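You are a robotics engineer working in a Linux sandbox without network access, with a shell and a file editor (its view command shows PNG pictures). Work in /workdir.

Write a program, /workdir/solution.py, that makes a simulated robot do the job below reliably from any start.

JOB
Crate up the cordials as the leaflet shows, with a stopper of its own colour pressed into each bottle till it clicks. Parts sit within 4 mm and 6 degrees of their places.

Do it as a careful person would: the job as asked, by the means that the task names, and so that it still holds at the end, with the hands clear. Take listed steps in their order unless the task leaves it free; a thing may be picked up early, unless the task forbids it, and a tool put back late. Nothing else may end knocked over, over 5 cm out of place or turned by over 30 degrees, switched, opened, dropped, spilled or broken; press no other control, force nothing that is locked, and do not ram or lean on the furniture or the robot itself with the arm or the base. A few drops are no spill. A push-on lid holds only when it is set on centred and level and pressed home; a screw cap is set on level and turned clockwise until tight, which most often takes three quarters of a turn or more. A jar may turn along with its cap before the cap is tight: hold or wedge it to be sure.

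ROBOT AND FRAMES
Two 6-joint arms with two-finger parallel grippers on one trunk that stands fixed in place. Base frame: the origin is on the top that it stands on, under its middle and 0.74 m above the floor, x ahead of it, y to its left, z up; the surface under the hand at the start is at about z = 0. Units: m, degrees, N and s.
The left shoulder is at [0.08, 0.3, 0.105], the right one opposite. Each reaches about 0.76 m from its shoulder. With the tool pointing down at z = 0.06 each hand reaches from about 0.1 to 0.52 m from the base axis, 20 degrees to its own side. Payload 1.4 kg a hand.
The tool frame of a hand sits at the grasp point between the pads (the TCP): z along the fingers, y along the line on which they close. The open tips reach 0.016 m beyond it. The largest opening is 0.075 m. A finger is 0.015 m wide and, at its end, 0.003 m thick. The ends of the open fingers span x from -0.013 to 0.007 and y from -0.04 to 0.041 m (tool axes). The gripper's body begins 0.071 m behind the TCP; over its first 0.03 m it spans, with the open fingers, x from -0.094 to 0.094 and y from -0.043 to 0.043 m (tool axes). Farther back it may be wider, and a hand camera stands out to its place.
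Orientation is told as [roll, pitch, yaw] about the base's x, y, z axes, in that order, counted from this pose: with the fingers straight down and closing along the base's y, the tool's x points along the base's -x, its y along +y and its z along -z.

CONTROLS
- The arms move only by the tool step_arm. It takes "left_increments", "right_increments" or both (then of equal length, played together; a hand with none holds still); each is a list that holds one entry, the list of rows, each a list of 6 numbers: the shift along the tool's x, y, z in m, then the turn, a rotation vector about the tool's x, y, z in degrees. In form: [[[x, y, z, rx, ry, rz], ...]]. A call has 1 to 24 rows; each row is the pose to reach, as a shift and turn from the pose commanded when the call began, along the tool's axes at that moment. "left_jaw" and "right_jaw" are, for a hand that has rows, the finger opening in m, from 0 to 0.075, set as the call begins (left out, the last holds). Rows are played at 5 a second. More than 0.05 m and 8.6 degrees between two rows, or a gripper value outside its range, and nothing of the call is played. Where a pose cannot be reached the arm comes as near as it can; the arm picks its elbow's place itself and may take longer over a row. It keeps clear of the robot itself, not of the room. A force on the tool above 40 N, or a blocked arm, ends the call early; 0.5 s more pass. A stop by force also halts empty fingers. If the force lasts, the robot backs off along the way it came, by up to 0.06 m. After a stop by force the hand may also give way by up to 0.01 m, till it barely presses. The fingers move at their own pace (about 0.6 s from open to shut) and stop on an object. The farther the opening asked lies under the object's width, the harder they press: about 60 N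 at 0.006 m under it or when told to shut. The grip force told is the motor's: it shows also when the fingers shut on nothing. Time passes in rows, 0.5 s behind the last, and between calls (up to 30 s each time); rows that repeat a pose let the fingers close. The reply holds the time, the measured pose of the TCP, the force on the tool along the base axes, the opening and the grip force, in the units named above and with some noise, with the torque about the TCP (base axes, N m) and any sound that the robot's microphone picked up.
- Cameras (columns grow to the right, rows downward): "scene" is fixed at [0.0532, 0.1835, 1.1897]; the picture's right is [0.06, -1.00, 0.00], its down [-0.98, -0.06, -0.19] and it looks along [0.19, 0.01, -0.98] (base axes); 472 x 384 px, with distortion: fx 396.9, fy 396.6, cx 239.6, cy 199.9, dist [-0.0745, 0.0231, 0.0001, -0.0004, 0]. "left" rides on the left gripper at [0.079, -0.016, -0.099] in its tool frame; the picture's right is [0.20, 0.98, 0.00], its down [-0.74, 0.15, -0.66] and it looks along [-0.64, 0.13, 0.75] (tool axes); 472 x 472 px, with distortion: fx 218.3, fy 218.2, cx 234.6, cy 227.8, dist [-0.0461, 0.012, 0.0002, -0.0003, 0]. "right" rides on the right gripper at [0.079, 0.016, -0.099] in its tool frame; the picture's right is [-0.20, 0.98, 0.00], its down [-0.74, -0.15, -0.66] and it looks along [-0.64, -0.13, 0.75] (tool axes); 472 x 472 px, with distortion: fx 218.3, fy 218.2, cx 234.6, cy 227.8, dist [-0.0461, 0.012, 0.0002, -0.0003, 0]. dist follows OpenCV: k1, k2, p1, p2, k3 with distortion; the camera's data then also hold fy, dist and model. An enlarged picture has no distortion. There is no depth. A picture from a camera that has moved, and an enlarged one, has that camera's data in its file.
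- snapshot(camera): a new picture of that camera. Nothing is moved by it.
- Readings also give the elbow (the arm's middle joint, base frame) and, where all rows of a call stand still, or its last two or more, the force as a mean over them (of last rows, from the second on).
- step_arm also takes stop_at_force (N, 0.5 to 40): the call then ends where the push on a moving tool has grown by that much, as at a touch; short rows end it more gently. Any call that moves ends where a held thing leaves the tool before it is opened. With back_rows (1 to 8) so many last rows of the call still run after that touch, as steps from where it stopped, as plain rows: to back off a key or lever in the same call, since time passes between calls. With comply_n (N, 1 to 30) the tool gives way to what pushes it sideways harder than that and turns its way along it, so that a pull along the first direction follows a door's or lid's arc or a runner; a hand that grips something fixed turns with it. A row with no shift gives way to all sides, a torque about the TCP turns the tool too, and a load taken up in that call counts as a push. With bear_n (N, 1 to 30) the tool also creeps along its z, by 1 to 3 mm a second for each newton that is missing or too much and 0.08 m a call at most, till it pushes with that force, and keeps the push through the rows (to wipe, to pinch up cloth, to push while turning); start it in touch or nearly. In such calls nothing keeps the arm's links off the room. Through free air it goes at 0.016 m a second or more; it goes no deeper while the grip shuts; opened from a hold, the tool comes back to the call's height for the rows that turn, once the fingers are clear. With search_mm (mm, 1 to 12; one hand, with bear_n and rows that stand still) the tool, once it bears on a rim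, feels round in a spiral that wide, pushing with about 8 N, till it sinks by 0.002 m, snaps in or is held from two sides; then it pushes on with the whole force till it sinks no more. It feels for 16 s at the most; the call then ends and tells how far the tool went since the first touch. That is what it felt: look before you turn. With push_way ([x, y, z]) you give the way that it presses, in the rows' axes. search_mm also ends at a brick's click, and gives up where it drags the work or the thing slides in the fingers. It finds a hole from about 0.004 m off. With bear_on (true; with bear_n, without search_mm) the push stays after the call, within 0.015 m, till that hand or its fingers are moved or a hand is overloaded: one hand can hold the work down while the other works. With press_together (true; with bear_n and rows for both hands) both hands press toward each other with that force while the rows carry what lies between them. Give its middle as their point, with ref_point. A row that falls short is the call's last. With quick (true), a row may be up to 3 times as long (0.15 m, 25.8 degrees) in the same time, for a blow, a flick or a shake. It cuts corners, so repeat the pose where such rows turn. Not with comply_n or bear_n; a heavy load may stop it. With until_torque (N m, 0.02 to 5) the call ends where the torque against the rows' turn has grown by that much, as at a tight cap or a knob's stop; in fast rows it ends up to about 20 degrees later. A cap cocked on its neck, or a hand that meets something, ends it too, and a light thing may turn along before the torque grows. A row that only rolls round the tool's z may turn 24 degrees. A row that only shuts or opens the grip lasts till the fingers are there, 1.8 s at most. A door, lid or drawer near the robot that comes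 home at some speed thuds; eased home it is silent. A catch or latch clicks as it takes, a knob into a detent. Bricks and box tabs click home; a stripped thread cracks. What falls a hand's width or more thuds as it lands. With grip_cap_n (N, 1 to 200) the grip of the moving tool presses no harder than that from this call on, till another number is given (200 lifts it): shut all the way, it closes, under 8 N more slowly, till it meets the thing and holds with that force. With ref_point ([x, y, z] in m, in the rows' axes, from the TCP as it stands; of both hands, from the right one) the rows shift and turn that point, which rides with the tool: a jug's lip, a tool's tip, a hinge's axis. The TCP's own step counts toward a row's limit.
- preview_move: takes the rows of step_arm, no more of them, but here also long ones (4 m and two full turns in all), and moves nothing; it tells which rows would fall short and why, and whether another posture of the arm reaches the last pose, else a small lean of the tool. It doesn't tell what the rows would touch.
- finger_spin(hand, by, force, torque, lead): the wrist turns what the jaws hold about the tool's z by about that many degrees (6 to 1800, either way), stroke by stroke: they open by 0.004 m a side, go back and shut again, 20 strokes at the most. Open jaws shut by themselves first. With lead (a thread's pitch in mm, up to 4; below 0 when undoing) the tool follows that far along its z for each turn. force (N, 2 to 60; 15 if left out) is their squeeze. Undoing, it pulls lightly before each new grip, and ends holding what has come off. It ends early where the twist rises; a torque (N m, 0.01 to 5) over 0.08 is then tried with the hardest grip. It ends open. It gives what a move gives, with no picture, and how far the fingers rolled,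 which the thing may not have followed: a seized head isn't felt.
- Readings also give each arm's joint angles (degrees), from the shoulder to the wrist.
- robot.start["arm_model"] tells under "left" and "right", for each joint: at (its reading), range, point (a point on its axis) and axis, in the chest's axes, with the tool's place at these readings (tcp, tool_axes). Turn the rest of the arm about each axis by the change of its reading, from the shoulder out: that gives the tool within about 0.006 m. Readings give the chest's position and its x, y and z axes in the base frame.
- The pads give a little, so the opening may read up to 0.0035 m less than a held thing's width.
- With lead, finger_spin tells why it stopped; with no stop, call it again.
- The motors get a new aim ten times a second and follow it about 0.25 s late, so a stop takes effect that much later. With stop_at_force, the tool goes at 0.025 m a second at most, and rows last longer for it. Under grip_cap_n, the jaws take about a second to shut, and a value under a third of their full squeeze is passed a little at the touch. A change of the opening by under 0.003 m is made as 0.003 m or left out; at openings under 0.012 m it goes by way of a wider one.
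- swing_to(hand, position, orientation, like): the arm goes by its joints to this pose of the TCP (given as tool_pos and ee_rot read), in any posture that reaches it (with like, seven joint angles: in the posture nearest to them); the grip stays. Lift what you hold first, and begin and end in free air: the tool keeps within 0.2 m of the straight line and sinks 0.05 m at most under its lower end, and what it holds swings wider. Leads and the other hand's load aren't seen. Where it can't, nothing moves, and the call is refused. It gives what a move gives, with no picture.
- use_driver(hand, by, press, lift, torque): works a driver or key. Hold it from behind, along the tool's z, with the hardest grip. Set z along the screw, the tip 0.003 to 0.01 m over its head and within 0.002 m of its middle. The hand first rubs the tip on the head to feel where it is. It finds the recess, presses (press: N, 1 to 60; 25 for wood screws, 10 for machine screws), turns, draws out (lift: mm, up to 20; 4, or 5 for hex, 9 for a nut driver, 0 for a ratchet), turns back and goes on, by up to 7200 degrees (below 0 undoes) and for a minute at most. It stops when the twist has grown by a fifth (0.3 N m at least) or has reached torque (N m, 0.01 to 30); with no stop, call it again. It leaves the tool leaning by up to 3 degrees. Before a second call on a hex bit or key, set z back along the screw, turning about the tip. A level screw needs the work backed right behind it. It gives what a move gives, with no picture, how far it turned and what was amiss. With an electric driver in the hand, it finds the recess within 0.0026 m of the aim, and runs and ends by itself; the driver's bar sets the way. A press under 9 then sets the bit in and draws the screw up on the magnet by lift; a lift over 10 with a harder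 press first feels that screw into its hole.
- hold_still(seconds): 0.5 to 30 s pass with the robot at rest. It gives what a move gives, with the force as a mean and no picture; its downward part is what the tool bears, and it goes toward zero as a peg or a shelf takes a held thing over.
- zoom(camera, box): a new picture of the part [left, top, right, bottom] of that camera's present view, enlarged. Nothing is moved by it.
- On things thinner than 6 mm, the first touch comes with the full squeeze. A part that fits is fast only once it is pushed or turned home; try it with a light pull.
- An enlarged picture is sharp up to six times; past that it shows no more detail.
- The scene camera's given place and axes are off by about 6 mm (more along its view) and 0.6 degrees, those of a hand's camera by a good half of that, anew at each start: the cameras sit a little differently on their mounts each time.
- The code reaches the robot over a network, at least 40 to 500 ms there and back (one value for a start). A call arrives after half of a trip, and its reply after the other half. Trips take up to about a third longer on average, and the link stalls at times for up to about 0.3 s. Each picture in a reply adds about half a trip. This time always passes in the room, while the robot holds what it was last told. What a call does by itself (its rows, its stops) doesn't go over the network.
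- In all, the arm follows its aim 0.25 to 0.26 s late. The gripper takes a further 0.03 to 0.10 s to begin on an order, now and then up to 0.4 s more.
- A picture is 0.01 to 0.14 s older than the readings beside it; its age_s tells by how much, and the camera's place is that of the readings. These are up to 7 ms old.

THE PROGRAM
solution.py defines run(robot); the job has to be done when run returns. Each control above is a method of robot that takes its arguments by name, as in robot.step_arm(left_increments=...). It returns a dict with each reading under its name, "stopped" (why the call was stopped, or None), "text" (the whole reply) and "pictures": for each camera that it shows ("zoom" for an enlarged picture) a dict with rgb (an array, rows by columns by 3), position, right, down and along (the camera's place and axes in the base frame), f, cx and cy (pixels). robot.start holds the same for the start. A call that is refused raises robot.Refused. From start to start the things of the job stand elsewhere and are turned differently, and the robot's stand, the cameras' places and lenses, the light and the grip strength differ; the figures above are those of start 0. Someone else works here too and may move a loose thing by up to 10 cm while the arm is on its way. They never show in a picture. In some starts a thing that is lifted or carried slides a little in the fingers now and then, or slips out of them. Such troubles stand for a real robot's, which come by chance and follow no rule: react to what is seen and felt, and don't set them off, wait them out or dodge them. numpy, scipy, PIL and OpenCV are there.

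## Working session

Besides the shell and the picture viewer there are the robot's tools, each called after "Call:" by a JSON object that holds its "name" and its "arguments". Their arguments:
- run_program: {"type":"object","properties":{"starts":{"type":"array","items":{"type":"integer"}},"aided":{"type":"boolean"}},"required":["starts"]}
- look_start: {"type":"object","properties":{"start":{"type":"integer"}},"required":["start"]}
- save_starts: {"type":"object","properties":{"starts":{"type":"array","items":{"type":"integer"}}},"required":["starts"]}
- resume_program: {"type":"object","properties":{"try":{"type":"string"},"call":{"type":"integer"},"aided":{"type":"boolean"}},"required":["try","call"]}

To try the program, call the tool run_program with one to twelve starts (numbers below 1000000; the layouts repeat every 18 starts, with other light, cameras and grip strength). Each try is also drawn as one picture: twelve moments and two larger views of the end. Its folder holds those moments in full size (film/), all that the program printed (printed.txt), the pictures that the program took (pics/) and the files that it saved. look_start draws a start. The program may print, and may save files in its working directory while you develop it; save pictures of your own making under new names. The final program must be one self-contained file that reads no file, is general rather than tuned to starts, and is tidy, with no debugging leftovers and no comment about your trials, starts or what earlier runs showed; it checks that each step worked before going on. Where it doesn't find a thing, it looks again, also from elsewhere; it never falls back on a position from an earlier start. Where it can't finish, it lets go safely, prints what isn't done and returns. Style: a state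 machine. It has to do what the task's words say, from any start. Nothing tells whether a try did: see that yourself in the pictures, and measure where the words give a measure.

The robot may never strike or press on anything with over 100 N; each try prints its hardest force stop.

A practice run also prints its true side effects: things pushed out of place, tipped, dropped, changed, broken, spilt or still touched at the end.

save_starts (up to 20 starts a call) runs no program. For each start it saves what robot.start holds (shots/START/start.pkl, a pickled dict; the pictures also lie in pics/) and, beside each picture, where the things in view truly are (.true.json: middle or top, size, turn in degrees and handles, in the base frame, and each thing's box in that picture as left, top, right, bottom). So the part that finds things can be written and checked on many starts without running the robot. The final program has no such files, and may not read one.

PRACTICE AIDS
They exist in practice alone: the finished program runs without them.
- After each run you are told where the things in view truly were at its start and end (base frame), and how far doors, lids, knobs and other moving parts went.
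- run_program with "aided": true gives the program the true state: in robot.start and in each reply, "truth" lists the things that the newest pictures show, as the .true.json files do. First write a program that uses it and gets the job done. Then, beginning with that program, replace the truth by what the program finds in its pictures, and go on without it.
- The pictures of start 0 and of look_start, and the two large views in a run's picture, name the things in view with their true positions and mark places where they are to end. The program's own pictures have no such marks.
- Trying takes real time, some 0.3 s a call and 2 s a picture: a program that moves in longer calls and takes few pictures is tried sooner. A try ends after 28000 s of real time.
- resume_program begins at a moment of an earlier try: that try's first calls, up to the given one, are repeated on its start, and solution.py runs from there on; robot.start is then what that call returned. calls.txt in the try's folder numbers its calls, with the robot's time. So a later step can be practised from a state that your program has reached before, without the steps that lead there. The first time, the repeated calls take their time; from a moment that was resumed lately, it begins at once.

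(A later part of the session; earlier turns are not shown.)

```bash
cd /workdir; ls; wc -l src/*.py; ls runs | tail -20
```

```text
build.py
dev.py
lg
log.txt
mont.py
pics
py
runs
shots
solution.py
src
src_019
src_021
src_022
start0
tmp
   204 src/belief.py
   140 src/geom.py
   459 src/job.py
   114 src/kin.py
    33 src/kin0.py
    17 src/lab.py
   318 src/look.py
   197 src/plan.py
   226 src/rig.py
   302 src/shapes.py
   142 src/space.py
   354 src/survey.py
   215 src/vision.py
  2721 total
021_start64
021_start66
021_start67
021_start68
021_start69
021_start71
022_start72
022_start73
022_start74
022_start75
022_start76
022_start77
022_start78
022_start79
022_start80
022_start81
022_start82
022_start83
023_start78
024_start81
```

```bash
cd /workdir; cat src/job.py
```

```text
from plan import *

# ---------------------------------------------------------------- the job


class Place(Spot):
    """Where a part belongs, and the part once it is there."""

    def __init__(self, kind, flavour, local, bearer, entries):
        super().__init__(local, bearer, entries)
        self.kind, self.flavour, self.thing, self.reseats = kind, flavour, None, 0
        self.name = f"{flavour} {kind}" if flavour else kind

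    def seats(self, thing):
        """Whether a thing is seen to sit in this place."""
        T, leeway = inv(self.pose) @ thing.pose, 1 + 0.3 * self.reseats
        shift = apply(T, UP * thing.shape.height / 2) - UP * thing.shape.height / 2
        return norm(shift[:2]) < 0.004 * leeway and shift[2] < 0.003 * leeway and tilt_of(T) < 5 * DEG


class Job:
    """The state machine: each state does one step, checks it, and returns the next state.

    prepare > search > choose > approach > reach > grasp > lift > carry > align > lower > (press) > release > verify,
    and on with choose till inspect > report. The crate goes grasp > draw > release. A trouble leads to recover, and
    too many in a row lead to give_up.
    """
    MOST_TROUBLES, MOST_LEGS = 9, 80
    MOST_PUSH = {"long divider": 9, "short divider": 9, "bottle": 5, "stopper": 5}
    SNAP_PUSHES = (20, 28, 36, 44, 52)

    def __init__(self, robot):
        self.rig = Rig(robot)
        self.survey, self.pilot = Survey(self.rig), Pilot(self.rig)
        self.lookout = Lookout(self.rig, self.pilot, self.survey)
        self.crate, self.crate_home = self.survey.crate, None
        self.stages, self.leg, self.legs, self.troubles = [], None, 0, 0

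    def run(self):
        state = self.prepare
        while state:
            try:
                state = state()
            except (Trouble, ValueError, IndexError) as trouble:
                print(f"Trouble: {trouble}.")
                self.troubles += 1
                if self.troubles < self.MOST_TROUBLES:
                    state = self.recover
                else:
                    state = self.give_up if self.troubles < self.MOST_TROUBLES + 3 else self.report

    # -- getting to know the table

    def prepare(self):
        for arm in self.rig.arms.values():
            self.pilot.rise(arm)
        return self.search

    def search(self):
        """Looks for all that is missing. A missing stopper does not hold up the steps before its own."""
        crate_sought = not self.crate.found
        self.lookout.hunt()
        if crate_sought and self.crate.found:
            self.crate_home = self.crate.pose
            self.stages = self.stages or self.lay_out()
        missing = [thing.name for thing in self.survey.missing() if thing.kind != "stopper"]
        if missing:
            raise Trouble("not found: " + ", ".join(missing))
        if self.leg and self.leg.arm.load:
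            self.aim_leg()
            self.post_other_arm(self.leg.arm.joints)
            return self.carry
        return self.choose

    def lay_out(self):
        """The places in the leaflet's order. The row that is farther from the nearer arm is the back row."""
        crate = self.crate
        foot = min((arm.foot.value[:3, 3] for arm in self.rig.arms.values()), key=lambda p: norm(p - crate.middle))
        far_x, far_y = np.where(apply(inv(crate.pose), foot)[:2] > 0, -1, 1)
        wall, slot = Crate.height - Crate.floor, Divider.height - Divider.slot_end
        stages = [[Place("long divider", None, pose(UP * Crate.floor), crate, (wall,))],
                  [Place("short divider", None, flat_pose(side * Crate.row, 0, np.pi / 2, Crate.floor), crate,
                         (Divider.height, wall, slot)) for side in (far_x, -far_x)]]
        for row in (far_y, -far_y):
            stages.append([Place("bottle", ("apple", "rhubarb", "plum")[k * row],
                                 pose((k * Crate.pitch, row * Crate.row, Crate.floor)), crate, (Divider.height, wall))
                           for k in (far_x, 0, -far_x)])
        return stages + [[Place("stopper", cell.flavour, pose(UP * 0.1505), None, (Stopper.plug,))
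                          for cell in stages[2] + stages[3]]]

    def places(self):
        return [place for stage in self.stages for place in stage]

    # -- choosing the next move

    def candidates(self, place):
        """The parts that may go into a place: one that is there already, else all of its kind that are left."""
        used = [other.thing for other in self.places()]
        things = [thing for thing in self.rig.known() if thing.name == place.name and thing not in used]
        return [thing for thing in things if norm((thing.pose - place.pose)[:3, 3]) < 0.025] or things

    def best_legs(self, place):
        """Legs for this place and for the next one of its kind, with the parts shared out in the cheapest way."""
        alike = [other for other in self.places() if other.name == place.name and not other.thing]
        places = sorted(alike, key=lambda other: other is not place)
        planners = [Planner(self.rig, thing) for thing in self.candidates(place)]
        legs = [[planner.first_leg(goal) for goal in places[:len(planners)]] for planner in planners]
        choices = [[row[0]] + other[1:] for row, other in zip(legs, legs[::-1])]
        return min(choices, key=lambda choice: (choice[0] is None, sum(map(price_of, choice))), default=[None])

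    def packed_bottles(self):
        """Stand-ins for the bottles as they will be in the crate."""
        return [(Bottle(cell.flavour), cell.pose) for cell in self.stages[2] + self.stages[3]]

    def hemmed_stoppers(self):
        """The stoppers beside the crate, with the price of taking each now and once the bottles are in."""
        for stopper in self.survey.stoppers:
            if stopper.known and stopper.bearer is None and norm(stopper.middle - self.crate.middle) < 0.2:
                planners = Planner(self.rig, stopper), Planner(self.rig, stopper, self.packed_bottles())
                yield stopper, *(min(planner.table(spot_of(stopper)).min(), NO_WAY) for planner in planners)

    def rescue_leg(self):
        """A leg that takes a stopper out into the open, before the bottles would bar the way to it."""
        for stopper, now, later in self.hemmed_stoppers():
            if later > now + 4:
                planner, packed = Planner(self.rig, stopper), Planner(self.rig, stopper, self.packed_bottles())
                spots = planner.free_spots(12, stopper.shape.halts(1))
                spots.sort(key=lambda spot: spot.price + packed.table(spot).min() + planner.table(spot).min())
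                return next(filter(None, map(planner.first_leg, spots[:3])), None)
        return None

    def crate_leg(self):
        """A short pull on the crate that brings the dividers' places and the stoppers within easy reach."""
        crate, now = self.crate, self.crate.pose
        places = {place.name: place for place in self.stages[0] + self.stages[1] if not place.thing}.values()

        def price(T):
            crate.place.value = T
            prices = [price_of(leg) for place in places for leg in self.best_legs(place)]
            prices += [min(early + 4, later) for _, early, later in self.hemmed_stoppers()]
            crate.place.value = now
            return sum(max(price - 3, 0) for price in prices)

        least, best, planner = price(now) - 2.5, None, Planner(self.rig, crate)
        shifts = np.r_[np.zeros((1, 3)), circle(0.037, 0, np.radians([180, 135, -135, 90, -90, 0])),
                       circle(0.024, 0, np.radians([0, 90, 180, 270]))]
        turns = turn(2, np.radians([0, 12, -12, 23, -23]))
        for T in [pose(shift) @ self.crate_home @ turned for turned in turns for shift in shifts]:
            way = [now @ twist(untwist(inv(now) @ T) * share) for share in (0.35, 0.7, 1)]
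            if least > 0 and min(map(planner.room, way)) > min(0.012, planner.room(now) - 0.002):
                cost = price(T)
                leg = planner.first_leg(Spot(T)) if cost < least else None
                if leg and cost + max(leg.price - 4, 0) < least:
                    least, best = cost + max(leg.price - 4, 0) - 0.3, leg
        return best

    def choose(self):
        """Plans the next leg of the first stage that is not complete."""
        for cell, mouth in zip(self.stages[2] + self.stages[3], self.stages[4]):
            mouth.bearer = cell.thing
        wanting = next(filter(None, ([place for place in stage if not place.thing] for stage in self.stages)), None)
        if self.leg and self.leg.failures:
            self.leg.thing.failed_ways.append((self.leg.arm, self.leg.hold))
        self.leg, self.legs = None, self.legs + 1
        if not wanting:
            return self.inspect
        if self.legs > self.MOST_LEGS:
            return self.give_up
        if "divider" in wanting[0].kind:
            self.leg = self.crate_leg()
        if wanting[0].kind != "stopper":
            self.leg = self.leg or self.rescue_leg()
        for place in sorted(wanting, key=lambda place: place.reseats * place.in_neck):
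            self.leg = self.leg or self.best_legs(place)[0]
        if not self.leg:
            for thing in self.candidates(wanting[0]):
                if thing.bearer is None:
                    self.survey.lose(thing)
            raise Trouble(f"no way is found to bring the {wanting[0].name} to its place")
        return self.approach

    # -- taking a thing

    def taking_pose(self, height=0.0):
        """The tool's pose with the fingers round the thing, or so high above that."""
        return lifted(self.leg.thing.pose @ self.leg.taking @ self.leg.hold.tool, height)

    def setting_pose(self, height=0.0):
        """The tool's pose with the thing at its target, or so high above that."""
        leg = self.leg
        tool = inv(leg.thing.place.value) if leg.arm.load else leg.hold.tool
        return lifted(leg.target.pose @ leg.setting @ leg.slant @ tool, height)

    def target_points(self):
        """The corners of a box about the place where the held thing enters its target."""
        target, span = self.leg.target, np.array([-1, 1]) * (0.02 if self.leg.thing.kind == "stopper" else 0.04)
        return apply(target.pose, corners(span, span, target.rise + span / 2))

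    def post_other_arm(self, *postures):
        """Has the other arm watch the target, clear of these postures and of the way on from the last of them."""
        leg, arm = self.leg, self.leg.arm
        goal = arm.posture_for(self.setting_pose(leg.target.rise))
        busy = np.r_[postures, np.linspace(postures[-1], goal, 5)]
        self.lookout.stand_by(self.rig.other(arm), busy, self.target_points(), sample_points(leg.thing))

    def approach(self):
        """Brings the hand over the thing, and looks on the way whether anything has been moved."""
        leg, arm = self.leg, self.leg.arm
        hover = arm.posture_for(self.taking_pose(HOVER))
        over = self.pilot.overhead(arm, hover)
        self.post_other_arm(arm.joints, over, hover)
        self.pilot.fly(arm, over, leg.hold.opening)
        if not self.lookout.all_in_place(("scene", arm.hand)):
            return self.search
        if self.has_moved():
            return self.choose
        self.pilot.go(arm, hover)
        return self.reach

    def has_moved(self):
        """Whether the thing is no longer as the leg was planned for."""
        change = untwist(inv(self.leg.planned) @ self.leg.thing.pose)
        return norm(change[:3]) > 0.012 or norm(change[3:]) > 12 * DEG

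    def reach(self):
        """From just above the thing, makes sure of it and puts the fingers round it."""
        arm, thing = self.leg.arm, self.leg.thing
        if sum(self.lookout.look([thing], (arm.hand, "scene"), thorough=True)[thing]) <= 0:
            self.survey.lose(thing.root)
            raise Trouble(f"the {thing.name} is not where it was")
        if self.has_moved():
            return self.choose
        arm.settle(self.taking_pose(HOVER), tolerance=0.002)
        arm.glide(self.taking_pose(), 0.008)
        if sum(self.lookout.look([thing], (arm.hand,))[thing]) < 0 or arm.distance_to(self.taking_pose()) > 0.015:
            raise Trouble(f"the {thing.name} is not between the fingers")
        arm.settle(self.taking_pose(), tolerance=0.001)
        if arm.distance_to(self.taking_pose()) > 0.006:
            raise Trouble(f"the fingers do not get round the {thing.name}")
        return self.grasp

    def grasp(self):
        """Shuts the fingers, and checks the grip by their opening."""
        leg, arm, thing, hold = self.leg, self.leg.arm, self.leg.thing, self.leg.hold
        pads = pose(apply(inv(hold.tool), hold.point))
        off = untwist(inv(arm.pose @ pads) @ self.taking_pose() @ pads) * [1, 0, 1, 0, 1, 0]
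        arm.grip(0.0)
        if abs(arm.jaw - hold.width + 0.001) > min(0.005, 0.45 * hold.width):
            raise Trouble(f"the fingers did not close on the {thing.name}")
        thing.put(arm.pose @ pads @ twist(off) @ inv(pads) @ inv(hold.tool),
                  spread([0.0015, 0.0003, 0.0015], np.radians([0.7, 2, 0.7])), arm, arm.pose @ pads)
        arm.load, arm.held_width, self.rig.heard = thing, arm.jaw, ""
        if leg.source.in_neck and leg.source.bearer is leg.target.bearer and tilt_of(thing.pose) < 10 * DEG:
            leg.setting = turn(2, yaw_of(inv(leg.target.pose) @ thing.pose))
            return self.lower
        return self.draw if thing is self.crate else self.lift

    def draw(self):
        """Draws the crate over the table."""
        arm, rim = self.leg.arm, apply(self.crate.place.value, corners((-0.09, 0.09), (0,), (Crate.height,)))
        for _ in range(3):
            arm.glide(self.setting_pose(), 0.006)
            self.lookout.look([self.crate], (arm.hand, "scene"))
            if norm(arm.miss(self.setting_pose(), rim)).max() < 0.004:
                break
        self.leg.target = Spot(flat_pose(*self.crate.pose[:2, 3], yaw_of(self.crate.pose)))
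        return self.release

    def lift(self):
        """Lifts the held thing clear of the spot that it is at, and checks how it is held."""
        leg, arm, thing = self.leg, self.leg.arm, self.leg.thing
        spot = min((leg.source, leg.target), key=lambda spot: norm((spot.pose - thing.pose)[:2, 3]))
        lack = (spot.pose - thing.pose)[2, 3] + spot.rise + 0.006
        arm.glide(lifted(arm.pose, np.clip(lack, 0.002, 0.1)), 0.008, push=0, learn=0)
        verdicts = self.lookout.look([thing], CAMERAS if leg.failures else (arm.hand, "scene"))[thing]
        if sum(verdicts) < 0 and not leg.retreats:
            raise Trouble(f"the {thing.name} is not seen in the fingers")
        if thing.kind == "bottle" and spot is leg.source and leg.slide > 0.008:
            print(f"The {thing.name} has slid in the fingers and is taken anew.")
            leg.target, leg.setting, leg.slant = leg.source, leg.taking, np.eye(4)
            return self.lower
        return self.carry if self.lookout.all_in_place(("scene",)) and self.crate.found else self.search

    # -- setting a thing down

    def aim_leg(self):
        """Aims the held thing at its target or, where that has proved too hard, at any spot that takes it."""
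        leg, planner = self.leg, Planner(self.rig, self.leg.thing)
        if leg.retreats or not planner.redirect(leg, [leg.target]):
            leg.failures = max(leg.failures, leg.MOST_FAILURES)
            if not planner.redirect(leg, [leg.source] + planner.free_spots(24, leg.thing.shape.halts())):
                raise Trouble(f"the {leg.thing.name} can't be set down as it is held")

    def carry(self):
        leg, arm = self.leg, self.leg.arm
        self.aim_leg()
        postures = self.pilot.space(arm).solve(self.setting_pose(leg.target.rise + np.array([0.012, 0.006, 0])))
        self.pilot.go(arm, postures[np.isnan(postures[:, 0]).argmin()])
        return self.align

    def key_points(self):
        """The points of the held thing that have to be in line, in the tool's frame."""
        half = getattr(self.leg.thing.shape, "half", 0.0)
        return apply(self.leg.thing.place.value, [(-half, 0, 0), (half, 0, 0)])

    def height(self):
        """How far the held thing is above its target."""
        return self.leg.arm.miss(self.setting_pose(), self.key_points())[:, 2].mean()

    def align(self):
        """Measures the held thing against its target, and corrects till it is right above it."""
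        leg, arm, bearer = self.leg, self.leg.arm, self.leg.target.bearer
        if not self.lookout.all_in_place(("scene",) if bearer else ("scene", arm.hand)):
            return self.search
        for _ in range(4):
            X = np.r_[sample_points(leg.thing), self.target_points()]
            verdicts = self.lookout.look([leg.thing] + [bearer] * bool(bearer), (arm.hand, OTHER[arm.hand], "scene"), X)
            if bearer and sum(verdicts[bearer]) + sum(verdicts[bearer.root]) < 0:
                self.survey.lose(bearer.root)
                return self.search
            miss = arm.miss(self.setting_pose(leg.target.rise), self.key_points())
            if norm(miss[:, :2]).max() > 0.025:
                raise Trouble(f"the {leg.thing.name} is far off its target")
            arm.settle(self.setting_pose(leg.target.rise), self.key_points())
            if norm(miss).max() < 0.003:
                break
        return self.lower

    def lower(self):
        """Lowers the held thing step by step. Where it is held up, it is by turns pushed a little and aimed anew."""
        leg, arm, points = self.leg, self.leg.arm, self.key_points()
        wanted = lowest = self.height()
        tries, aside = 0, np.eye(4)
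        for _ in range(45):
            height, off = self.height(), norm(arm.miss(aside @ self.setting_pose(), points)[:, :2].mean(0))
            lowest, tries = (height, 0) if height < lowest - 0.005 else (lowest, tries)
            if tries > 6 or height < -0.008:
                break
            if height - wanted < 0.005:  # it follows: go on, in short steps past each entry
                wanted = min(wanted, height + 0.002)
                entry = max(entry for entry in (*leg.target.entries, 0.0, -1.0) if entry - 0.004 < wanted)
                wanted = max(wanted - 0.024, min(entry + 0.003, wanted - 0.005)) if entry >= 0 else wanted - 0.005
                in_the_open = wanted > leg.target.entries[0]
                arm.glide(aside @ self.setting_pose(wanted), 0.006, learn=0.5 * in_the_open, push=0)
            elif height < (0.03 if leg.retreats and not leg.target.bearer else 0.007):  # it has landed
                arm.glide(self.setting_pose(height - 0.002), learn=0, push=5)
                return self.press if leg.target.in_neck and leg.finishes else self.release
            elif arm.push == 0 and off < 0.0025:  # it is held up though in line
                wanted, push = height - 0.007, min(1 + 1.5 * tries, self.MOST_PUSH[leg.thing.kind])
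                arm.glide(aside @ self.setting_pose(wanted), 0.006, learn=0, push=push)
            else:
                wanted, tries = height + 0.005, tries + 1
                aside = pose(circle(0.002 * (tries > 1), 0, np.array([2.4 * tries]))[0])
                arm.glide(aside @ self.setting_pose(wanted), learn=0, push=0)
                arm.settle(aside @ self.setting_pose(wanted), points, 0.001)
                wanted = self.height()
        raise Trouble(f"the {leg.thing.name} does not go into its place")

    def press(self):
        """Presses a stopper harder and harder till it snaps in."""
        arm = self.leg.arm
        try:
            for push in self.SNAP_PUSHES:
                if not self.rig.heard:
                    arm.pulse(self.setting_pose(self.height()), push)
        except Trouble:
            if arm.lost_load:
                raise
        return self.release

    def release(self):
        leg, arm, thing = self.leg, self.leg.arm, self.leg.thing
        arm.let_go(leg.hold.opening)
        thing.bearer = leg.target.bearer
        self.survey.suppose(thing, leg.target.pose @ leg.setting, 0.6)
        arm.glide(lifted(arm.pose, HOVER), 0.01, learn=0)
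        return self.verify

    def verify(self):
        """Checks that the thing sits in its place; for a stopper, that it has clicked."""
        arm, thing, target = self.leg.arm, self.leg.thing, self.leg.target
        if sum(self.lookout.look([thing], (arm.hand, OTHER[arm.hand], "scene"), thorough=True)[thing]) < 0:
            self.survey.lose(thing)
            raise Trouble(f"the {thing.name} is not seen where it was set down")
        if isinstance(target, Place) and self.leg.finishes:
            if not (self.rig.heard if target.in_neck else target.seats(thing)):
                target.reseats += 1
                raise Trouble(f"the {thing.name} " + ("did not click" if target.in_neck else "does not sit right"))
            thing.seat(target.local[2, 3])
            target.thing, self.troubles = thing, 0
        return self.choose

    # -- when a step has failed

    def recover(self):
        """Goes on with what is still held, else frees the hand."""
        leg = self.leg
        if leg is None:
            return self.search
        arm, leg.failures = leg.arm, leg.failures + 1
        if arm.load and not arm.lost_load and arm.load is not self.crate:
            return self.lift
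        dropped = arm.load
        if dropped:
            self.survey.lose(dropped)
        arm.let_go(max(leg.hold.opening, arm.jaw))
        self.pilot.climb(arm)
        if dropped:
            return self.trace
        return self.search if self.survey.missing() else self.choose

    def trace(self):
        """Looks whether what has slipped out came down on the leg's target or source."""
        leg, thing = self.leg, self.leg.thing
        for spot, turned in ((leg.target, leg.setting), (leg.source, leg.taking)):
            if spot.bearer:
                thing.bearer = spot.bearer
                self.survey.suppose(thing, spot.pose @ turned, 1)
                if sum(self.lookout.look([thing], CAMERAS)[thing]) > 0:
                    return self.choose
                thing.bearer, thing.found = None, False
        return self.search

    # -- the end

    def withdraw(self):
        for arm in self.rig.arms.values():
            self.pilot.fly(arm, HOME + np.eye(6)[0] * SIDE[arm.hand] * 15 * DEG)

    def inspect(self):
        """Takes the hands away and looks the crate over."""
        self.withdraw()
        verdicts = self.lookout.look([place.thing for place in self.places()], CAMERAS)
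        for place in self.places():
            if sum(verdicts[place.thing]) < 0:
                place.thing = None
        return self.report

    def give_up(self):
        """Sets down what is held right where it is, and takes the hands away."""
        for arm in self.rig.arms.values():
            wanted = arm.pose
            while arm.load and not arm.lost_load and (arm.pose - wanted)[2, 3] < 0.007:
                wanted = lifted(wanted, -0.005)
                arm.glide(wanted, learn=0, push=0)
            if arm.load:
                self.survey.lose(arm.load)
                arm.let_go(self.leg.hold.opening)
                self.pilot.rise(arm)
        self.withdraw()
        return self.report

    def report(self):
        undone = [place.name for place in self.places() if not place.thing] if self.stages else ["everything"]
        print(f"Not done: {', '.join(undone)}." if undone else "The crate is packed and all bottles are stoppered.")


def run(robot):
    Job(robot).run()
```

```bash
cd /workdir; cat src/plan.py; cat src/shapes.py
```

```text
from look import *

# ---------------------------------------------------------------- choosing how to move a thing

HOVER = 0.035
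NO_WAY = 30  # the price that stands for a move that can't be made


class Hold:
    """A way to hold a thing: a point of it, which lies so far down the pads, and the lean of the tool against it."""

    def __init__(self, point, depth, lean, width, gap, price=0.0, heading=0, roll=0):
        self.point, self.width, self.opening = np.array(point, float), width, min(width + 2 * gap, OPEN)
        self.tool = tool_pose(point, heading * DEG, lean * DEG) @ turn(0, roll * DEG) @ pose((-PAD_MIDDLE, 0, -depth))
        self.price, self.presses = price + (min(abs(lean), 60) / 45) ** 2, abs(lean) < 56


def holds_for(thing):
    """The holds of a thing, and the turns about its own z that leave it the same."""
    shape, leans = thing.shape, (-40, -25, -12, 0, 10, 20, 28, 36, 44, 52, 60)
    if isinstance(shape, Crate):
        walls = [((0, s * 0.061, 0.074), 0.008, 0) for s in (-1, 1)]
        walls += [((s * 0.0915, y, 0.074), 0.01, 90) for s in (-1, 1) for y in (-0.028, 0.028)]
        return [Hold(point, -0.002, lean, width, 0.01, 0, heading + flip)
                for point, width, heading in walls for flip in (0, 180) for lean in leans], np.zeros(1)
    if isinstance(shape, Divider):
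        places = (0, -0.058, 0.058) if shape.half > 0.07 else (-0.022, 0.022, -0.034, 0.034)
        return [Hold((x, 0, shape.height - down), 0, lean, 0.004, 0.009, 12 * abs(x))
                for x in places for down in (0.006, 0.02) for lean in leans], np.array([0, np.pi])
    if isinstance(shape, Bottle):
        holds = [Hold((0, 0, 0.153), 0, lean, 0.028, 0.014) for lean in leans + (70, 80)]
        holds += [Hold((0, 0, 0.085), 0.002, lean, 0.052, 0.012, 1) for lean in (-75, 55, 64, 73, 90, 105, 120)]
    else:
        holds = [Hold((0, 0, 0.0145), FINGER_END - 0.007, 0, 0.029, 0.007, 4, roll=roll) for roll in (-90, 90)]
        for lean in leans + (-55, -70, -90, -110, -122, -135, -155, 70, 80, 90, 102, 115, 128, 140, 155, 180):
            beyond = 0.007 * abs(np.cos(lean * DEG)) + 0.01 * abs(np.sin(lean * DEG))
            height = shape.plug + 0.0005 + beyond if abs(lean) <= 60 else 0.022 if abs(lean) < 120 else 0.026 - beyond
            holds.append(Hold((0, 0, height), FINGER_END - 0.007, lean, 0.03, 0.011))
    return holds, np.arange(36) * np.pi / 18


class Spot:
    """A pose for a thing, counted from what bears it there. On its way down the thing meets guides at the entries."""

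    def __init__(self, local, bearer=None, entries=(0.014,), price=0.0):
        self.local, self.bearer, self.entries, self.price = local, bearer, entries, price
        self.rise = entries[0] + 0.006

    @property
    def pose(self):
        return self.bearer.pose @ self.local if self.bearer else self.local

    @property
    def in_neck(self):
        return self.bearer is not None and self.bearer.kind == "bottle"


def spot_of(thing):
    """The spot where a thing is now."""
    in_crate = thing.bearer is not None and thing.bearer.kind == "crate"
    return Spot(thing.place.value, thing.bearer, (Divider.height if in_crate else 0.015,))


class Leg:
    """One arm takes a thing from one spot to another. At each, the hold is turned about the thing's z."""
    MOST_FAILURES = 3

    def __init__(self, thing, way, source, target, turns, price):
        self.thing, (self.arm, self.hold), self.source, self.target = thing, way, source, target
        self.taking, self.setting, self.price = *turn(2, turns), price
        self.slant, self.planned, self.failures = np.eye(4), source.pose, 0

    @property
    def retreats(self):
        """Whether the leg has failed so often that the thing is only to be set down somewhere."""
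        return self.failures >= self.MOST_FAILURES

    @property
    def slide(self):
        """How far the held thing has moved between the pads."""
        return norm(apply(self.hold.tool @ self.thing.place.value, self.hold.point) - self.hold.point)

    @property
    def finishes(self):
        """A stopper that is held at a steep lean is only set in. It is pressed in a second leg."""
        return not self.target.in_neck or self.hold.presses or self.source.in_neck


def price_of(leg):
    return leg.price if leg else NO_WAY


class Planner:
    """Finds the cheapest chain of legs that brings a thing to its goal, by way of free spots on the table."""
    LEG_PRICE = 3.0

    def __init__(self, rig, thing, to_come=()):
        self.rig, self.thing = rig, thing
        self.holds, self.spins = holds_for(thing)
        self.others = [other for other in rig.known() if not other.rides_on(thing)]
        self.spaces = {arm: Space(arm, self.others, rig.fixed_balls(arm), rig.FAR_X) for arm in rig.arms.values()}
        for space in self.spaces.values():
            space.obstacles += to_come

    @cached_property
    def ways(self):
        return [(arm, hold) for arm in self.spaces for hold in self.holds if self.fits(arm, hold)]

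    def fits(self, arm, hold):
        """Whether the palm keeps off the held thing, and the whole hand off what rides on that."""
        balls = moved_balls(self.thing.pose @ hold.tool, hand_balls(arm.hand, hold.opening))
        palm = balls[:len(PALM_BALLS) + len(CAMERA_BALLS)]
        return all(part.gap(palm if part is self.thing else balls) > 0.003
                   for part in self.rig.known() if part.rides_on(self.thing))

    def own_price(self, arm, hold):
        """A way of holding costs more for each failure with one like it."""
        return hold.price + 1.5 * sum(arm is tried and np.abs(hold.tool - like.tool).max() < 0.22
                                      for tried, like in self.thing.failed_ways)

    def prices(self, arm, hold, spot):
        """The price of having the tool at a spot, for each turn of the hold about the thing."""
        space, tools = self.spaces[arm], spot.pose @ turn(2, self.spins) @ hold.tool
        again = self.LEG_PRICE * (1 + (self.thing.bearer is spot.bearer)) * (spot.in_neck and not hold.presses)
        Q = space.solve(lifted(tools[:, None], np.array([0, 0.3, 1]) * max(spot.rise, HOVER)))
        prices, ok = np.full(len(tools), np.inf), ~np.isnan(Q).any((1, 2))
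        if ok.any():
            Q = Q[ok]
            room = space.clearance(Q.reshape(-1, 6), hand_balls(arm.hand, hold.opening)).reshape(-1, 3).min(1)
            strain = np.maximum(1 - space.slack(Q).min(1) / (12 * DEG), 0) ** 2
            awkward = 0.5 * Q[:, 0, 4] ** 2 + 0.1 * Q[:, 0, 5] ** 2
            prices[ok] = np.where(room > 0.001, 4 * np.maximum(1 - room / 0.014, 0) ** 2 + 4 * strain + awkward, np.inf)
        return prices + again

    def table(self, spot):
        """Prices for each way of holding (rows) and each turn (columns)."""
        return np.array([self.prices(*way, spot) for way in self.ways])

    def room(self, T):
        """How near the thing would come to any other at this pose."""
        balls = moved_balls(T, self.thing.shape.balls)
        return min(other.gap(balls) for other in self.others)

    def free_spots(self, count, halts):
        """Spots on the table with room about them."""
        rng, spots = self.rig.rng, []
        sides = np.clip([other.middle[1] for other in self.others] + [-0.38, 0.38], -0.5, 0.5)
        holders = [other for other in self.others if other.kind in ("crate", "rack")]
        for _ in range(40 * count if halts else 0):
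            T = flat_pose(rng.uniform(0.14, 0.52), rng.uniform(sides.min(), sides.max()), rng.uniform(-np.pi, np.pi))
            T = T @ halts[len(spots) % len(halts)]
            room = self.room(T)
            if room > 0.025 and all(norm((holder.pose - T)[:2, 3]) >= 0.1 for holder in holders):
                spots.append(Spot(T, price=self.LEG_PRICE + 2 * max(1 - room / 0.07, 0)))
            if len(spots) == count:
                break
        return spots

    def first_leg(self, goal):
        """The first leg of the cheapest chain, or None. Its price is that of the whole chain."""
        source, spots, tables = spot_of(self.thing), [goal], [self.table(goal)]
        if np.isinf(tables[0]).all():
            return None
        start, own = self.table(source), np.array([self.own_price(*way) for way in self.ways])
        halts = self.thing.shape.halts(source.pose[2, 2])
        for batch in range(5):
            least = np.array([table.min(1) for table in tables])
            onward = np.r_[0, np.full(len(spots) - 1, np.inf)]
            for _ in range(3):
                by_way = (least + onward[:, None]).min(0) + own
                onward[1:] = (least + by_way).min(1)[1:] + [spot.price for spot in spots[1:]]
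            totals = start.min(1) + own + least + onward[:, None]
            if totals.min() < 5 + 3 * batch or not halts or np.isinf(start).all():
                break
            more = self.free_spots(12, halts)
            spots, tables = spots + more, tables + [self.table(spot) for spot in more]
        if np.isinf(totals.min()):
            return None
        k, way = np.unravel_index(totals.argmin(), totals.shape)
        turns = self.spins[[start[way].argmin(), tables[k][way].argmin()]]
        return Leg(self.thing, self.ways[way], source, spots[k], turns, totals.min())

    def redirect(self, leg, spots):
        """Aims a leg at the cheapest of these spots, for the thing as it truly lies in the fingers.

        Where it must, the thing comes down a little aslant. Returns whether there is a way.
        """
        hold, tool, angles, prices = copy(leg.hold), inv(self.thing.place.value), (0, 2, -2, 4, -4), []
        slants = [pose(R=rot(tool[:3, 1] * angle * DEG)) for angle in angles]
        for angle, slant in zip(angles, slants):
            hold.tool = slant @ tool
            prices.append([self.prices(leg.arm, hold, spot) + spot.price + 1.5 * abs(angle) for spot in spots])
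        if np.isinf(prices).all():
            return False
        i, k, spin = np.unravel_index(np.argmin(prices), np.shape(prices))
        leg.target, leg.setting, leg.slant = spots[k], turn(2, self.spins[spin]), slants[i]
        return True
from kin import *

# ---------------------------------------------------------------- shapes
# An edge is an array of samples. Each holds a point, the tangent, a direction across the edge, and the way
# that the colour (log RGB) changes in that direction; a change of zero stands for any.

ANY = np.zeros(3)
LIGHTER, WHITER = unit([1, 1, 1.2]), unit([0.3, 0.5, 1])
HUES = {"plum": unit([0.1, -1, 0.6]), "apple": unit([0.2, 0.55, -1]), "rhubarb": unit([0.7, -1, 0.3])}


class Solid:
    """The convex hull of some corners."""

    def __init__(self, corners):
        planes = np.unique(ConvexHull(corners).equations.round(6), axis=0)
        self.corners, self.normals, self.offsets = np.array(corners), planes[:, :3], planes[:, 3]

    def distance(self, X):
        return (self.normals @ X.T + self.offsets[:, None]).max(0)

    def hides(self, eye, X, margin):
        a = (self.normals @ eye + self.offsets - margin)[:, None]
        b = self.normals @ X.T + (self.offsets - margin)[:, None]
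        t = a / np.where(np.abs(a - b) < 1e-12, 1e-12, a - b)
        return np.where(a > 0, np.where(b > 0, 2, t), 0).max(0) < np.where((a <= 0) & (b > 0), t, 1).min(0)


def corners(xs, ys, zs):
    return np.array([(x, y, z) for x in xs for y in ys for z in zs], float)


def box(xs, ys, zs):
    return Solid(corners(xs, ys, zs))


def circle(radius, z, angles):
    return np.c_[radius * np.cos(angles), radius * np.sin(angles), np.full(len(angles), z)]


def steps(a, b, step):
    """Points from a to b, both included, no farther apart than the step."""
    a, b = np.asarray(a, float), np.asarray(b, float)
    return np.linspace(a, b, int(np.ceil(np.linalg.norm(b - a) / step - 1e-9)) + 1)


def line_edge(a, b, step, across=ANY, change=ANY):
    a, b = np.asarray(a, float), np.asarray(b, float)
    n = int(np.clip(round(norm(b - a) / step), 1, 60))
    edge = np.empty((n, 12))
    edge[:, :3] = a + ((np.arange(n) + 0.5) / n)[:, None] * (b - a)
    edge[:, 3:] = np.concatenate([unit(b - a), across, change])
    return edge


def ring_edge(radius, z, angles, across, change):
    out = circle(1, 0, angles)
    return np.c_[circle(radius, z, angles), circle(1, 0, angles + np.pi / 2),
                 out * across[0] + UP * across[1], np.tile(change, (len(angles), 1))]


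def frame_edges(x, y, z, step, inward):
    """A level rectangle that is lighter on its inner side (1), its outer side (-1) or either (0)."""
    P = np.array([(-x, -y, z), (x, -y, z), (x, y, z), (-x, y, z)])
    return [line_edge(a, b, step, inward * np.cross(UP, unit(b - a)), LIGHTER * abs(inward))
            for a, b in zip(P, np.roll(P, -1, 0))]


def upright_edges(x, y, bottom, top, eye, step):
    """Those upright corners of a box that are on its outline."""
    return [line_edge((i * x, j * y, bottom), (i * x, j * y, top), step)
            for i in (-1, 1) for j in (-1, 1) if (eye[0] * i > x) != (eye[1] * j > y)]


class Shape:
    """Solids for occlusion and collision, and the edges seen from an eye. The origin is under the middle.

    What can be held also has a mass and balls that fill it. Rests are the poses that it can lie in on the table.
    """
    solids, rests, height, radius = (), (), 0.0, 0.0
    size_doubt = 0.0  # by what share its size in a picture may mislead about its distance

    def marks(self, step):
        """The level edges that it can be found by, wherever it is seen from."""
        return []

    def edges(self, eye, step):
        return self.marks(step)

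    def halts(self, uprightness=-1):
        """The poses in which it may be set down on the table, on its way to standing upright."""
        return self.rests[:1 if uprightness > 0.9 else 2]

    def distance(self, X):
        return np.min([solid.distance(X) for solid in self.solids], 0)

    def hides(self, eye, X, margin):
        return np.any([solid.hides(eye, X, margin) for solid in self.solids], 0)


class Crate(Shape):
    outer, inner, height, floor, radius = (0.0965, 0.065), (0.0865, 0.057), 0.074, 0.008, 0.123
    pitch, row = 0.059, 0.0295
    mass = 0.0  # it is only ever drawn over the table, which bears it

    def __init__(self):
        (L, W), (l, w), top = self.outer, self.inner, (0, self.height)
        self.solids = [box((-L, L), (s * w, s * W), top) for s in (-1, 1)]
        self.solids += [box((s * l, s * L), (-W, W), top) for s in (-1, 1)]
        grid = corners(steps(0.005 - L, L - 0.005, 0.02), steps(0.005 - W, W - 0.005, 0.02), (0.005, 0.036, 0.069))
        self.balls = np.array([(x, y, z, 0.005) for x, y, z in grid if abs(x) > l or abs(y) > w])

    def marks(self, step):
        return frame_edges(*self.outer, self.height, step, 1) + frame_edges(*self.inner, self.height, step, -1)

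    def edges(self, eye, step):
        return self.marks(step) + upright_edges(*self.outer, 0.005, self.height, eye, step)


class Rack(Shape):
    """The stand that the dividers come in."""
    half, floor, height, radius, pitch = (0.095, 0.066), 0.012, 0.026, 0.117, 0.05

    def __init__(self):
        L, W = self.half
        self.solids = [box((-L, L), (-W, W), (0, self.floor))]
        self.solids += [box((-L, L), k * self.pitch + s * np.array([0.0028, 0.0088]), (self.floor, self.height))
                        for k in (-1, 0, 1) for s in (-1, 1)]

    def marks(self, step):
        return frame_edges(*self.half, self.floor, step, 0)


class Divider(Shape):
    height, half_thickness, half_slot, slot_end, mass = 0.086, 0.002, 0.0026, 0.0415, 0.04

    def __init__(self, length, slots, slots_up):
        self.half, self.radius = length / 2, np.hypot(length, self.height) / 2
        h, H, s, end = self.half, self.height, self.half_slot, self.slot_end
        self.solids = [box((-h, h), (-self.half_thickness, self.half_thickness), (0, H))]
        slotted = [(h, H)]
        for x in sorted(slots, reverse=True):
            slotted += [(x + s + 0.003, H), (x + s, H - 0.004), (x + s, end),
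                        (x - s, end), (x - s, H - 0.004), (x - s - 0.003, H)]
        outline = np.array(slotted + [(-h, H), (-h, 0), (h, 0)])
        self.outline = outline if slots_up else (outline * [1, -1] + [0, H])[::-1]
        self.balls = np.array([(x, 0, z, 0.002) for x in steps(0.002 - h, h - 0.002, 0.014)
                               for z in steps(0.002, H - 0.002, 0.017)])

    def marks(self, step):
        return frame_edges(self.half, self.half_thickness, self.height, step, 1)

    def edges(self, eye, step):
        t, found = self.half_thickness, []
        for a, b in zip(self.outline, np.roll(self.outline, -1, 0)):
            if norm(b - a) < 0.01:
                continue
            out = unit([b[1] - a[1], 0, a[0] - b[0]])
            rim_seen = out @ (eye - [a[0], 0, a[1]]) > 0
            for side in (-1, 1):
                face_seen = eye[1] * side > t
                if rim_seen or face_seen:
                    change = LIGHTER if face_seen and rim_seen and out[2] > 0.9 else ANY
                    across = out - [0, side, 0] if change is LIGHTER else ANY
                    found.append(line_edge((a[0], side * t, a[1]), (b[0], side * t, b[1]), step, across, change))
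        return found


class Block(Shape):
    """The bar with holes that lies on the table. It is only kept clear of."""
    half, height, radius, pitch, hole = (0.145, 0.02), 0.018, 0.147, 0.048, 0.0098

    def __init__(self):
        L, W = self.half
        self.solids = [box((-L, L), (-W, W), (0, self.height))]

    def marks(self, step):
        hole = ring_edge(self.hole, self.height, np.arange(8) * np.pi / 4, (1, 0), LIGHTER)
        holes = [hole + np.eye(12)[0] * self.pitch * k for k in np.arange(6) - 2.5]
        return frame_edges(*self.half, self.height, step, 1) + holes


class Leaflet(Shape):
    """A board that faces along -x and leans back on a prop."""
    half, height, radius, front, ridge, back = 0.2103, 0.2663, 0.27, -0.0972, 0.0507, 0.0965

    def __init__(self):
        self.solids = [Solid([(x, y, z) for x, z in ((self.front, 0), (self.ridge, self.height), (self.back, 0))
                              for y in (-self.half, self.half)])]

    def marks(self, step):
        """Its front edge, and spots of paper on its face: these have no tangent."""
        spots = [(self.front + (self.ridge - self.front) * z / self.height, y, z, *np.zeros(9))
                 for z in (0.01, 0.12, 0.24) for y in steps(0.015 - self.half, self.half - 0.015, 0.04)]
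        return [self.edges(None, step)[0], np.array(spots)]

    def edges(self, eye, step):
        P = np.array([(self.front, -self.half, 0.0007), (self.front, self.half, 0.0007),
                      (self.ridge, self.half, self.height), (self.ridge, -self.half, self.height)])
        return [line_edge(a, b, step, P.mean(0) - (a + b) / 2, WHITER) for a, b in zip(P, np.roll(P, -1, 0))]


class Turned(Shape):
    """A body of revolution. The profile runs from the bottom up: radius, height, and the paint of the face above."""

    def __init__(self, profile, hulls, hue):
        self.profile, self.paints = np.array([p[:2] for p in profile]), [p[2] for p in profile]
        self.hue, self.height = hue, self.profile[:, 1].max()
        self.radius = np.hypot(self.height / 2, self.profile[:, 0].max())
        around = np.arange(14) * np.pi / 7
        self.solids = [Solid(np.concatenate([circle(r, z, around) for r, z in hull])) for hull in hulls]
        rise = np.diff(self.profile, axis=0)
        self.normals = unit(np.c_[rise[:, 1], -rise[:, 0]])
        self.patches = np.concatenate([self.band_patches(k) for k, paint in enumerate(self.paints)
                                       if paint in ("colour", "white")])

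    def band_patches(self, k):
        """Samples of a painted face: point, normal times area, and 1 where it is white."""
        angles = (np.arange(10) + k / 2) * np.pi / 5
        (r, z), (nr, nz) = self.profile[k:k + 2].mean(0), self.normals[k]
        area = norm(self.profile[k + 1] - self.profile[k]) * r * np.pi / 5
        return np.c_[circle(r, z, angles), circle(nr, nz, angles) * area, np.full(10, self.paints[k] == "white")]

    def contrast(self, paint, beside=None):
        """How the colour changes on to a paint from the one beside it, or from the background."""
        if paint in ("glass", "bore", "plug"):
            return -self.hue if beside == "colour" else ANY
        if paint == "white":
            return unit(0.5 * WHITER - self.hue) if beside == "colour" else WHITER
        if paint == "colour":
            return self.hue if beside in (None, paint) else -self.contrast(beside, paint)
        return None

    def edges(self, eye, step):
        bearing, away, found = np.arctan2(eye[1], eye[0]), max(np.hypot(eye[0], eye[1]), 1e-6), []
        for k, (nr, nz) in enumerate(self.normals):
            (r0, z0), (r1, z1) = self.profile[k:k + 2]
            change = self.contrast(self.paints[k])
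            cosine = (nr * r0 - nz * (eye[2] - z0)) / (nr * away + 1e-12)
            if change is not None and abs(cosine) < 0.97 and z1 - z0 > 0.004:
                for a in bearing + np.arccos(cosine) * np.array([-1, 1]):
                    c, s = np.cos(a), np.sin(a)
                    found.append(line_edge((r0 * c, r0 * s, z0), (r1 * c, r1 * s, z1), step,
                                           (-nr * c, -nr * s, -nz), change))
            if k:
                found += self.ring_edges(k, bearing, away, eye[2], step)
        return found

    def ring_edges(self, k, bearing, away, level, step):
        r, z = self.profile[k]
        n = int(np.clip(2 * np.pi * r / step, 10, 48))
        angles = (np.arange(n) + 0.5) * 2 * np.pi / n
        facing = self.normals[k - 1:k + 1] @ np.array([away * np.cos(angles) - r, np.full(n, level - z)])
        below, above = facing / np.hypot(away, level - z)
        lower, upper = self.paints[k - 1:k + 1]
        inward = -self.normals[k - 1:k + 1].sum(0)
        rise = np.array([inward[1], -inward[0]])
        both = (below > 0.25) & (above > 0.25) & bool(lower and upper and lower != upper)
        cases = [((below > 0) & (above < 0), inward, self.contrast(lower)),
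                 ((above > 0) & (below < 0), inward, self.contrast(upper)),
                 (both, rise, self.contrast(upper, lower) if both.any() else None)]
        return [ring_edge(r, z, bearing + angles[seen], across, change)
                for seen, across, change in cases if change is not None and seen.any()]


def tipped(middle, tilt, height):
    """The pose of a thing that is tipped by so many degrees, with its middle at this height."""
    return pose(UP * height) @ turn(1, tilt * DEG) @ pose(-UP * middle)


class Bottle(Turned):
    mass = 0.38
    rests = (np.eye(4), tipped(0.0825, 90, 0.026))

    def __init__(self, flavour):
        profile = [(0, 0, None), (0.026, 0, None), (0.026, 0.025, "colour"), (0.0262, 0.053, "white"),
                   (0.0262, 0.086, "colour"), (0.0261, 0.097, "colour"), (0.0235, 0.111, "colour"),
                   (0.0158, 0.127, None), (0.013, 0.136, "glass"), (0.013, 0.157, None), (0.0142, 0.158, "glass"),
                   (0.0142, 0.164, "glass"), (0.0132, 0.165, "glass"), (0.0095, 0.165, "bore"), (0.0095, 0.163, None)]
        hulls = [[(0.0262, 0), (0.0262, 0.097), (0.0235, 0.111), (0.012, 0.136)], [(0.014, 0.128), (0.014, 0.165)]]
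        super().__init__(profile, hulls, HUES[flavour])
        self.balls = np.r_[[(0, 0, z, 0.027) for z in (0.026, 0.045, 0.064, 0.083, 0.102)],
                           [(0, 0, 0.125, 0.018), (0, 0, 0.15, 0.015)],
                           np.c_[circle(0.02, 0.006, np.arange(10) * np.pi / 5), np.full(10, 0.006)]]


class Stopper(Turned):
    mass, plug, size_doubt = 0.008, 0.015, 0.04
    rests = (np.eye(4), tipped(0.0145, 90, 0.015), tipped(0.0145, 64, 0.013), tipped(0.0145, 180, 0.0145))

    def __init__(self, flavour):
        profile = [(0, 0, "plug"), (0.007, 0, "plug"), (0.0092, 0.0025, "plug"), (0.0092, 0.0146, "colour"),
                   (0.015, 0.0146, "colour"), (0.015, 0.027, "colour"), (0.013, 0.029, "colour"),
                   (0.007, 0.029, "colour"), (0, 0.029, None)]
        hulls = [[(0.007, 0), (0.0092, 0.0025), (0.0092, 0.015)], [(0.015, 0.015), (0.015, 0.027), (0.013, 0.029)]]
        super().__init__(profile, hulls, HUES[flavour])
        head = circle(0.008, 0.022, np.arange(6) * np.pi / 3)
        self.balls = np.r_[[(0, 0, 0.009, 0.009)], np.c_[head, np.full(6, 0.007)]]

    def halts(self, uprightness=-1):
        """No hold turns it from its head quite on to its side, so it is laid down aslant and tips by itself."""
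        return super().halts(uprightness) + (() if uprightness > -0.9 else (tipped(0.0145, 105, 0.0177), self.rests[3]))
```

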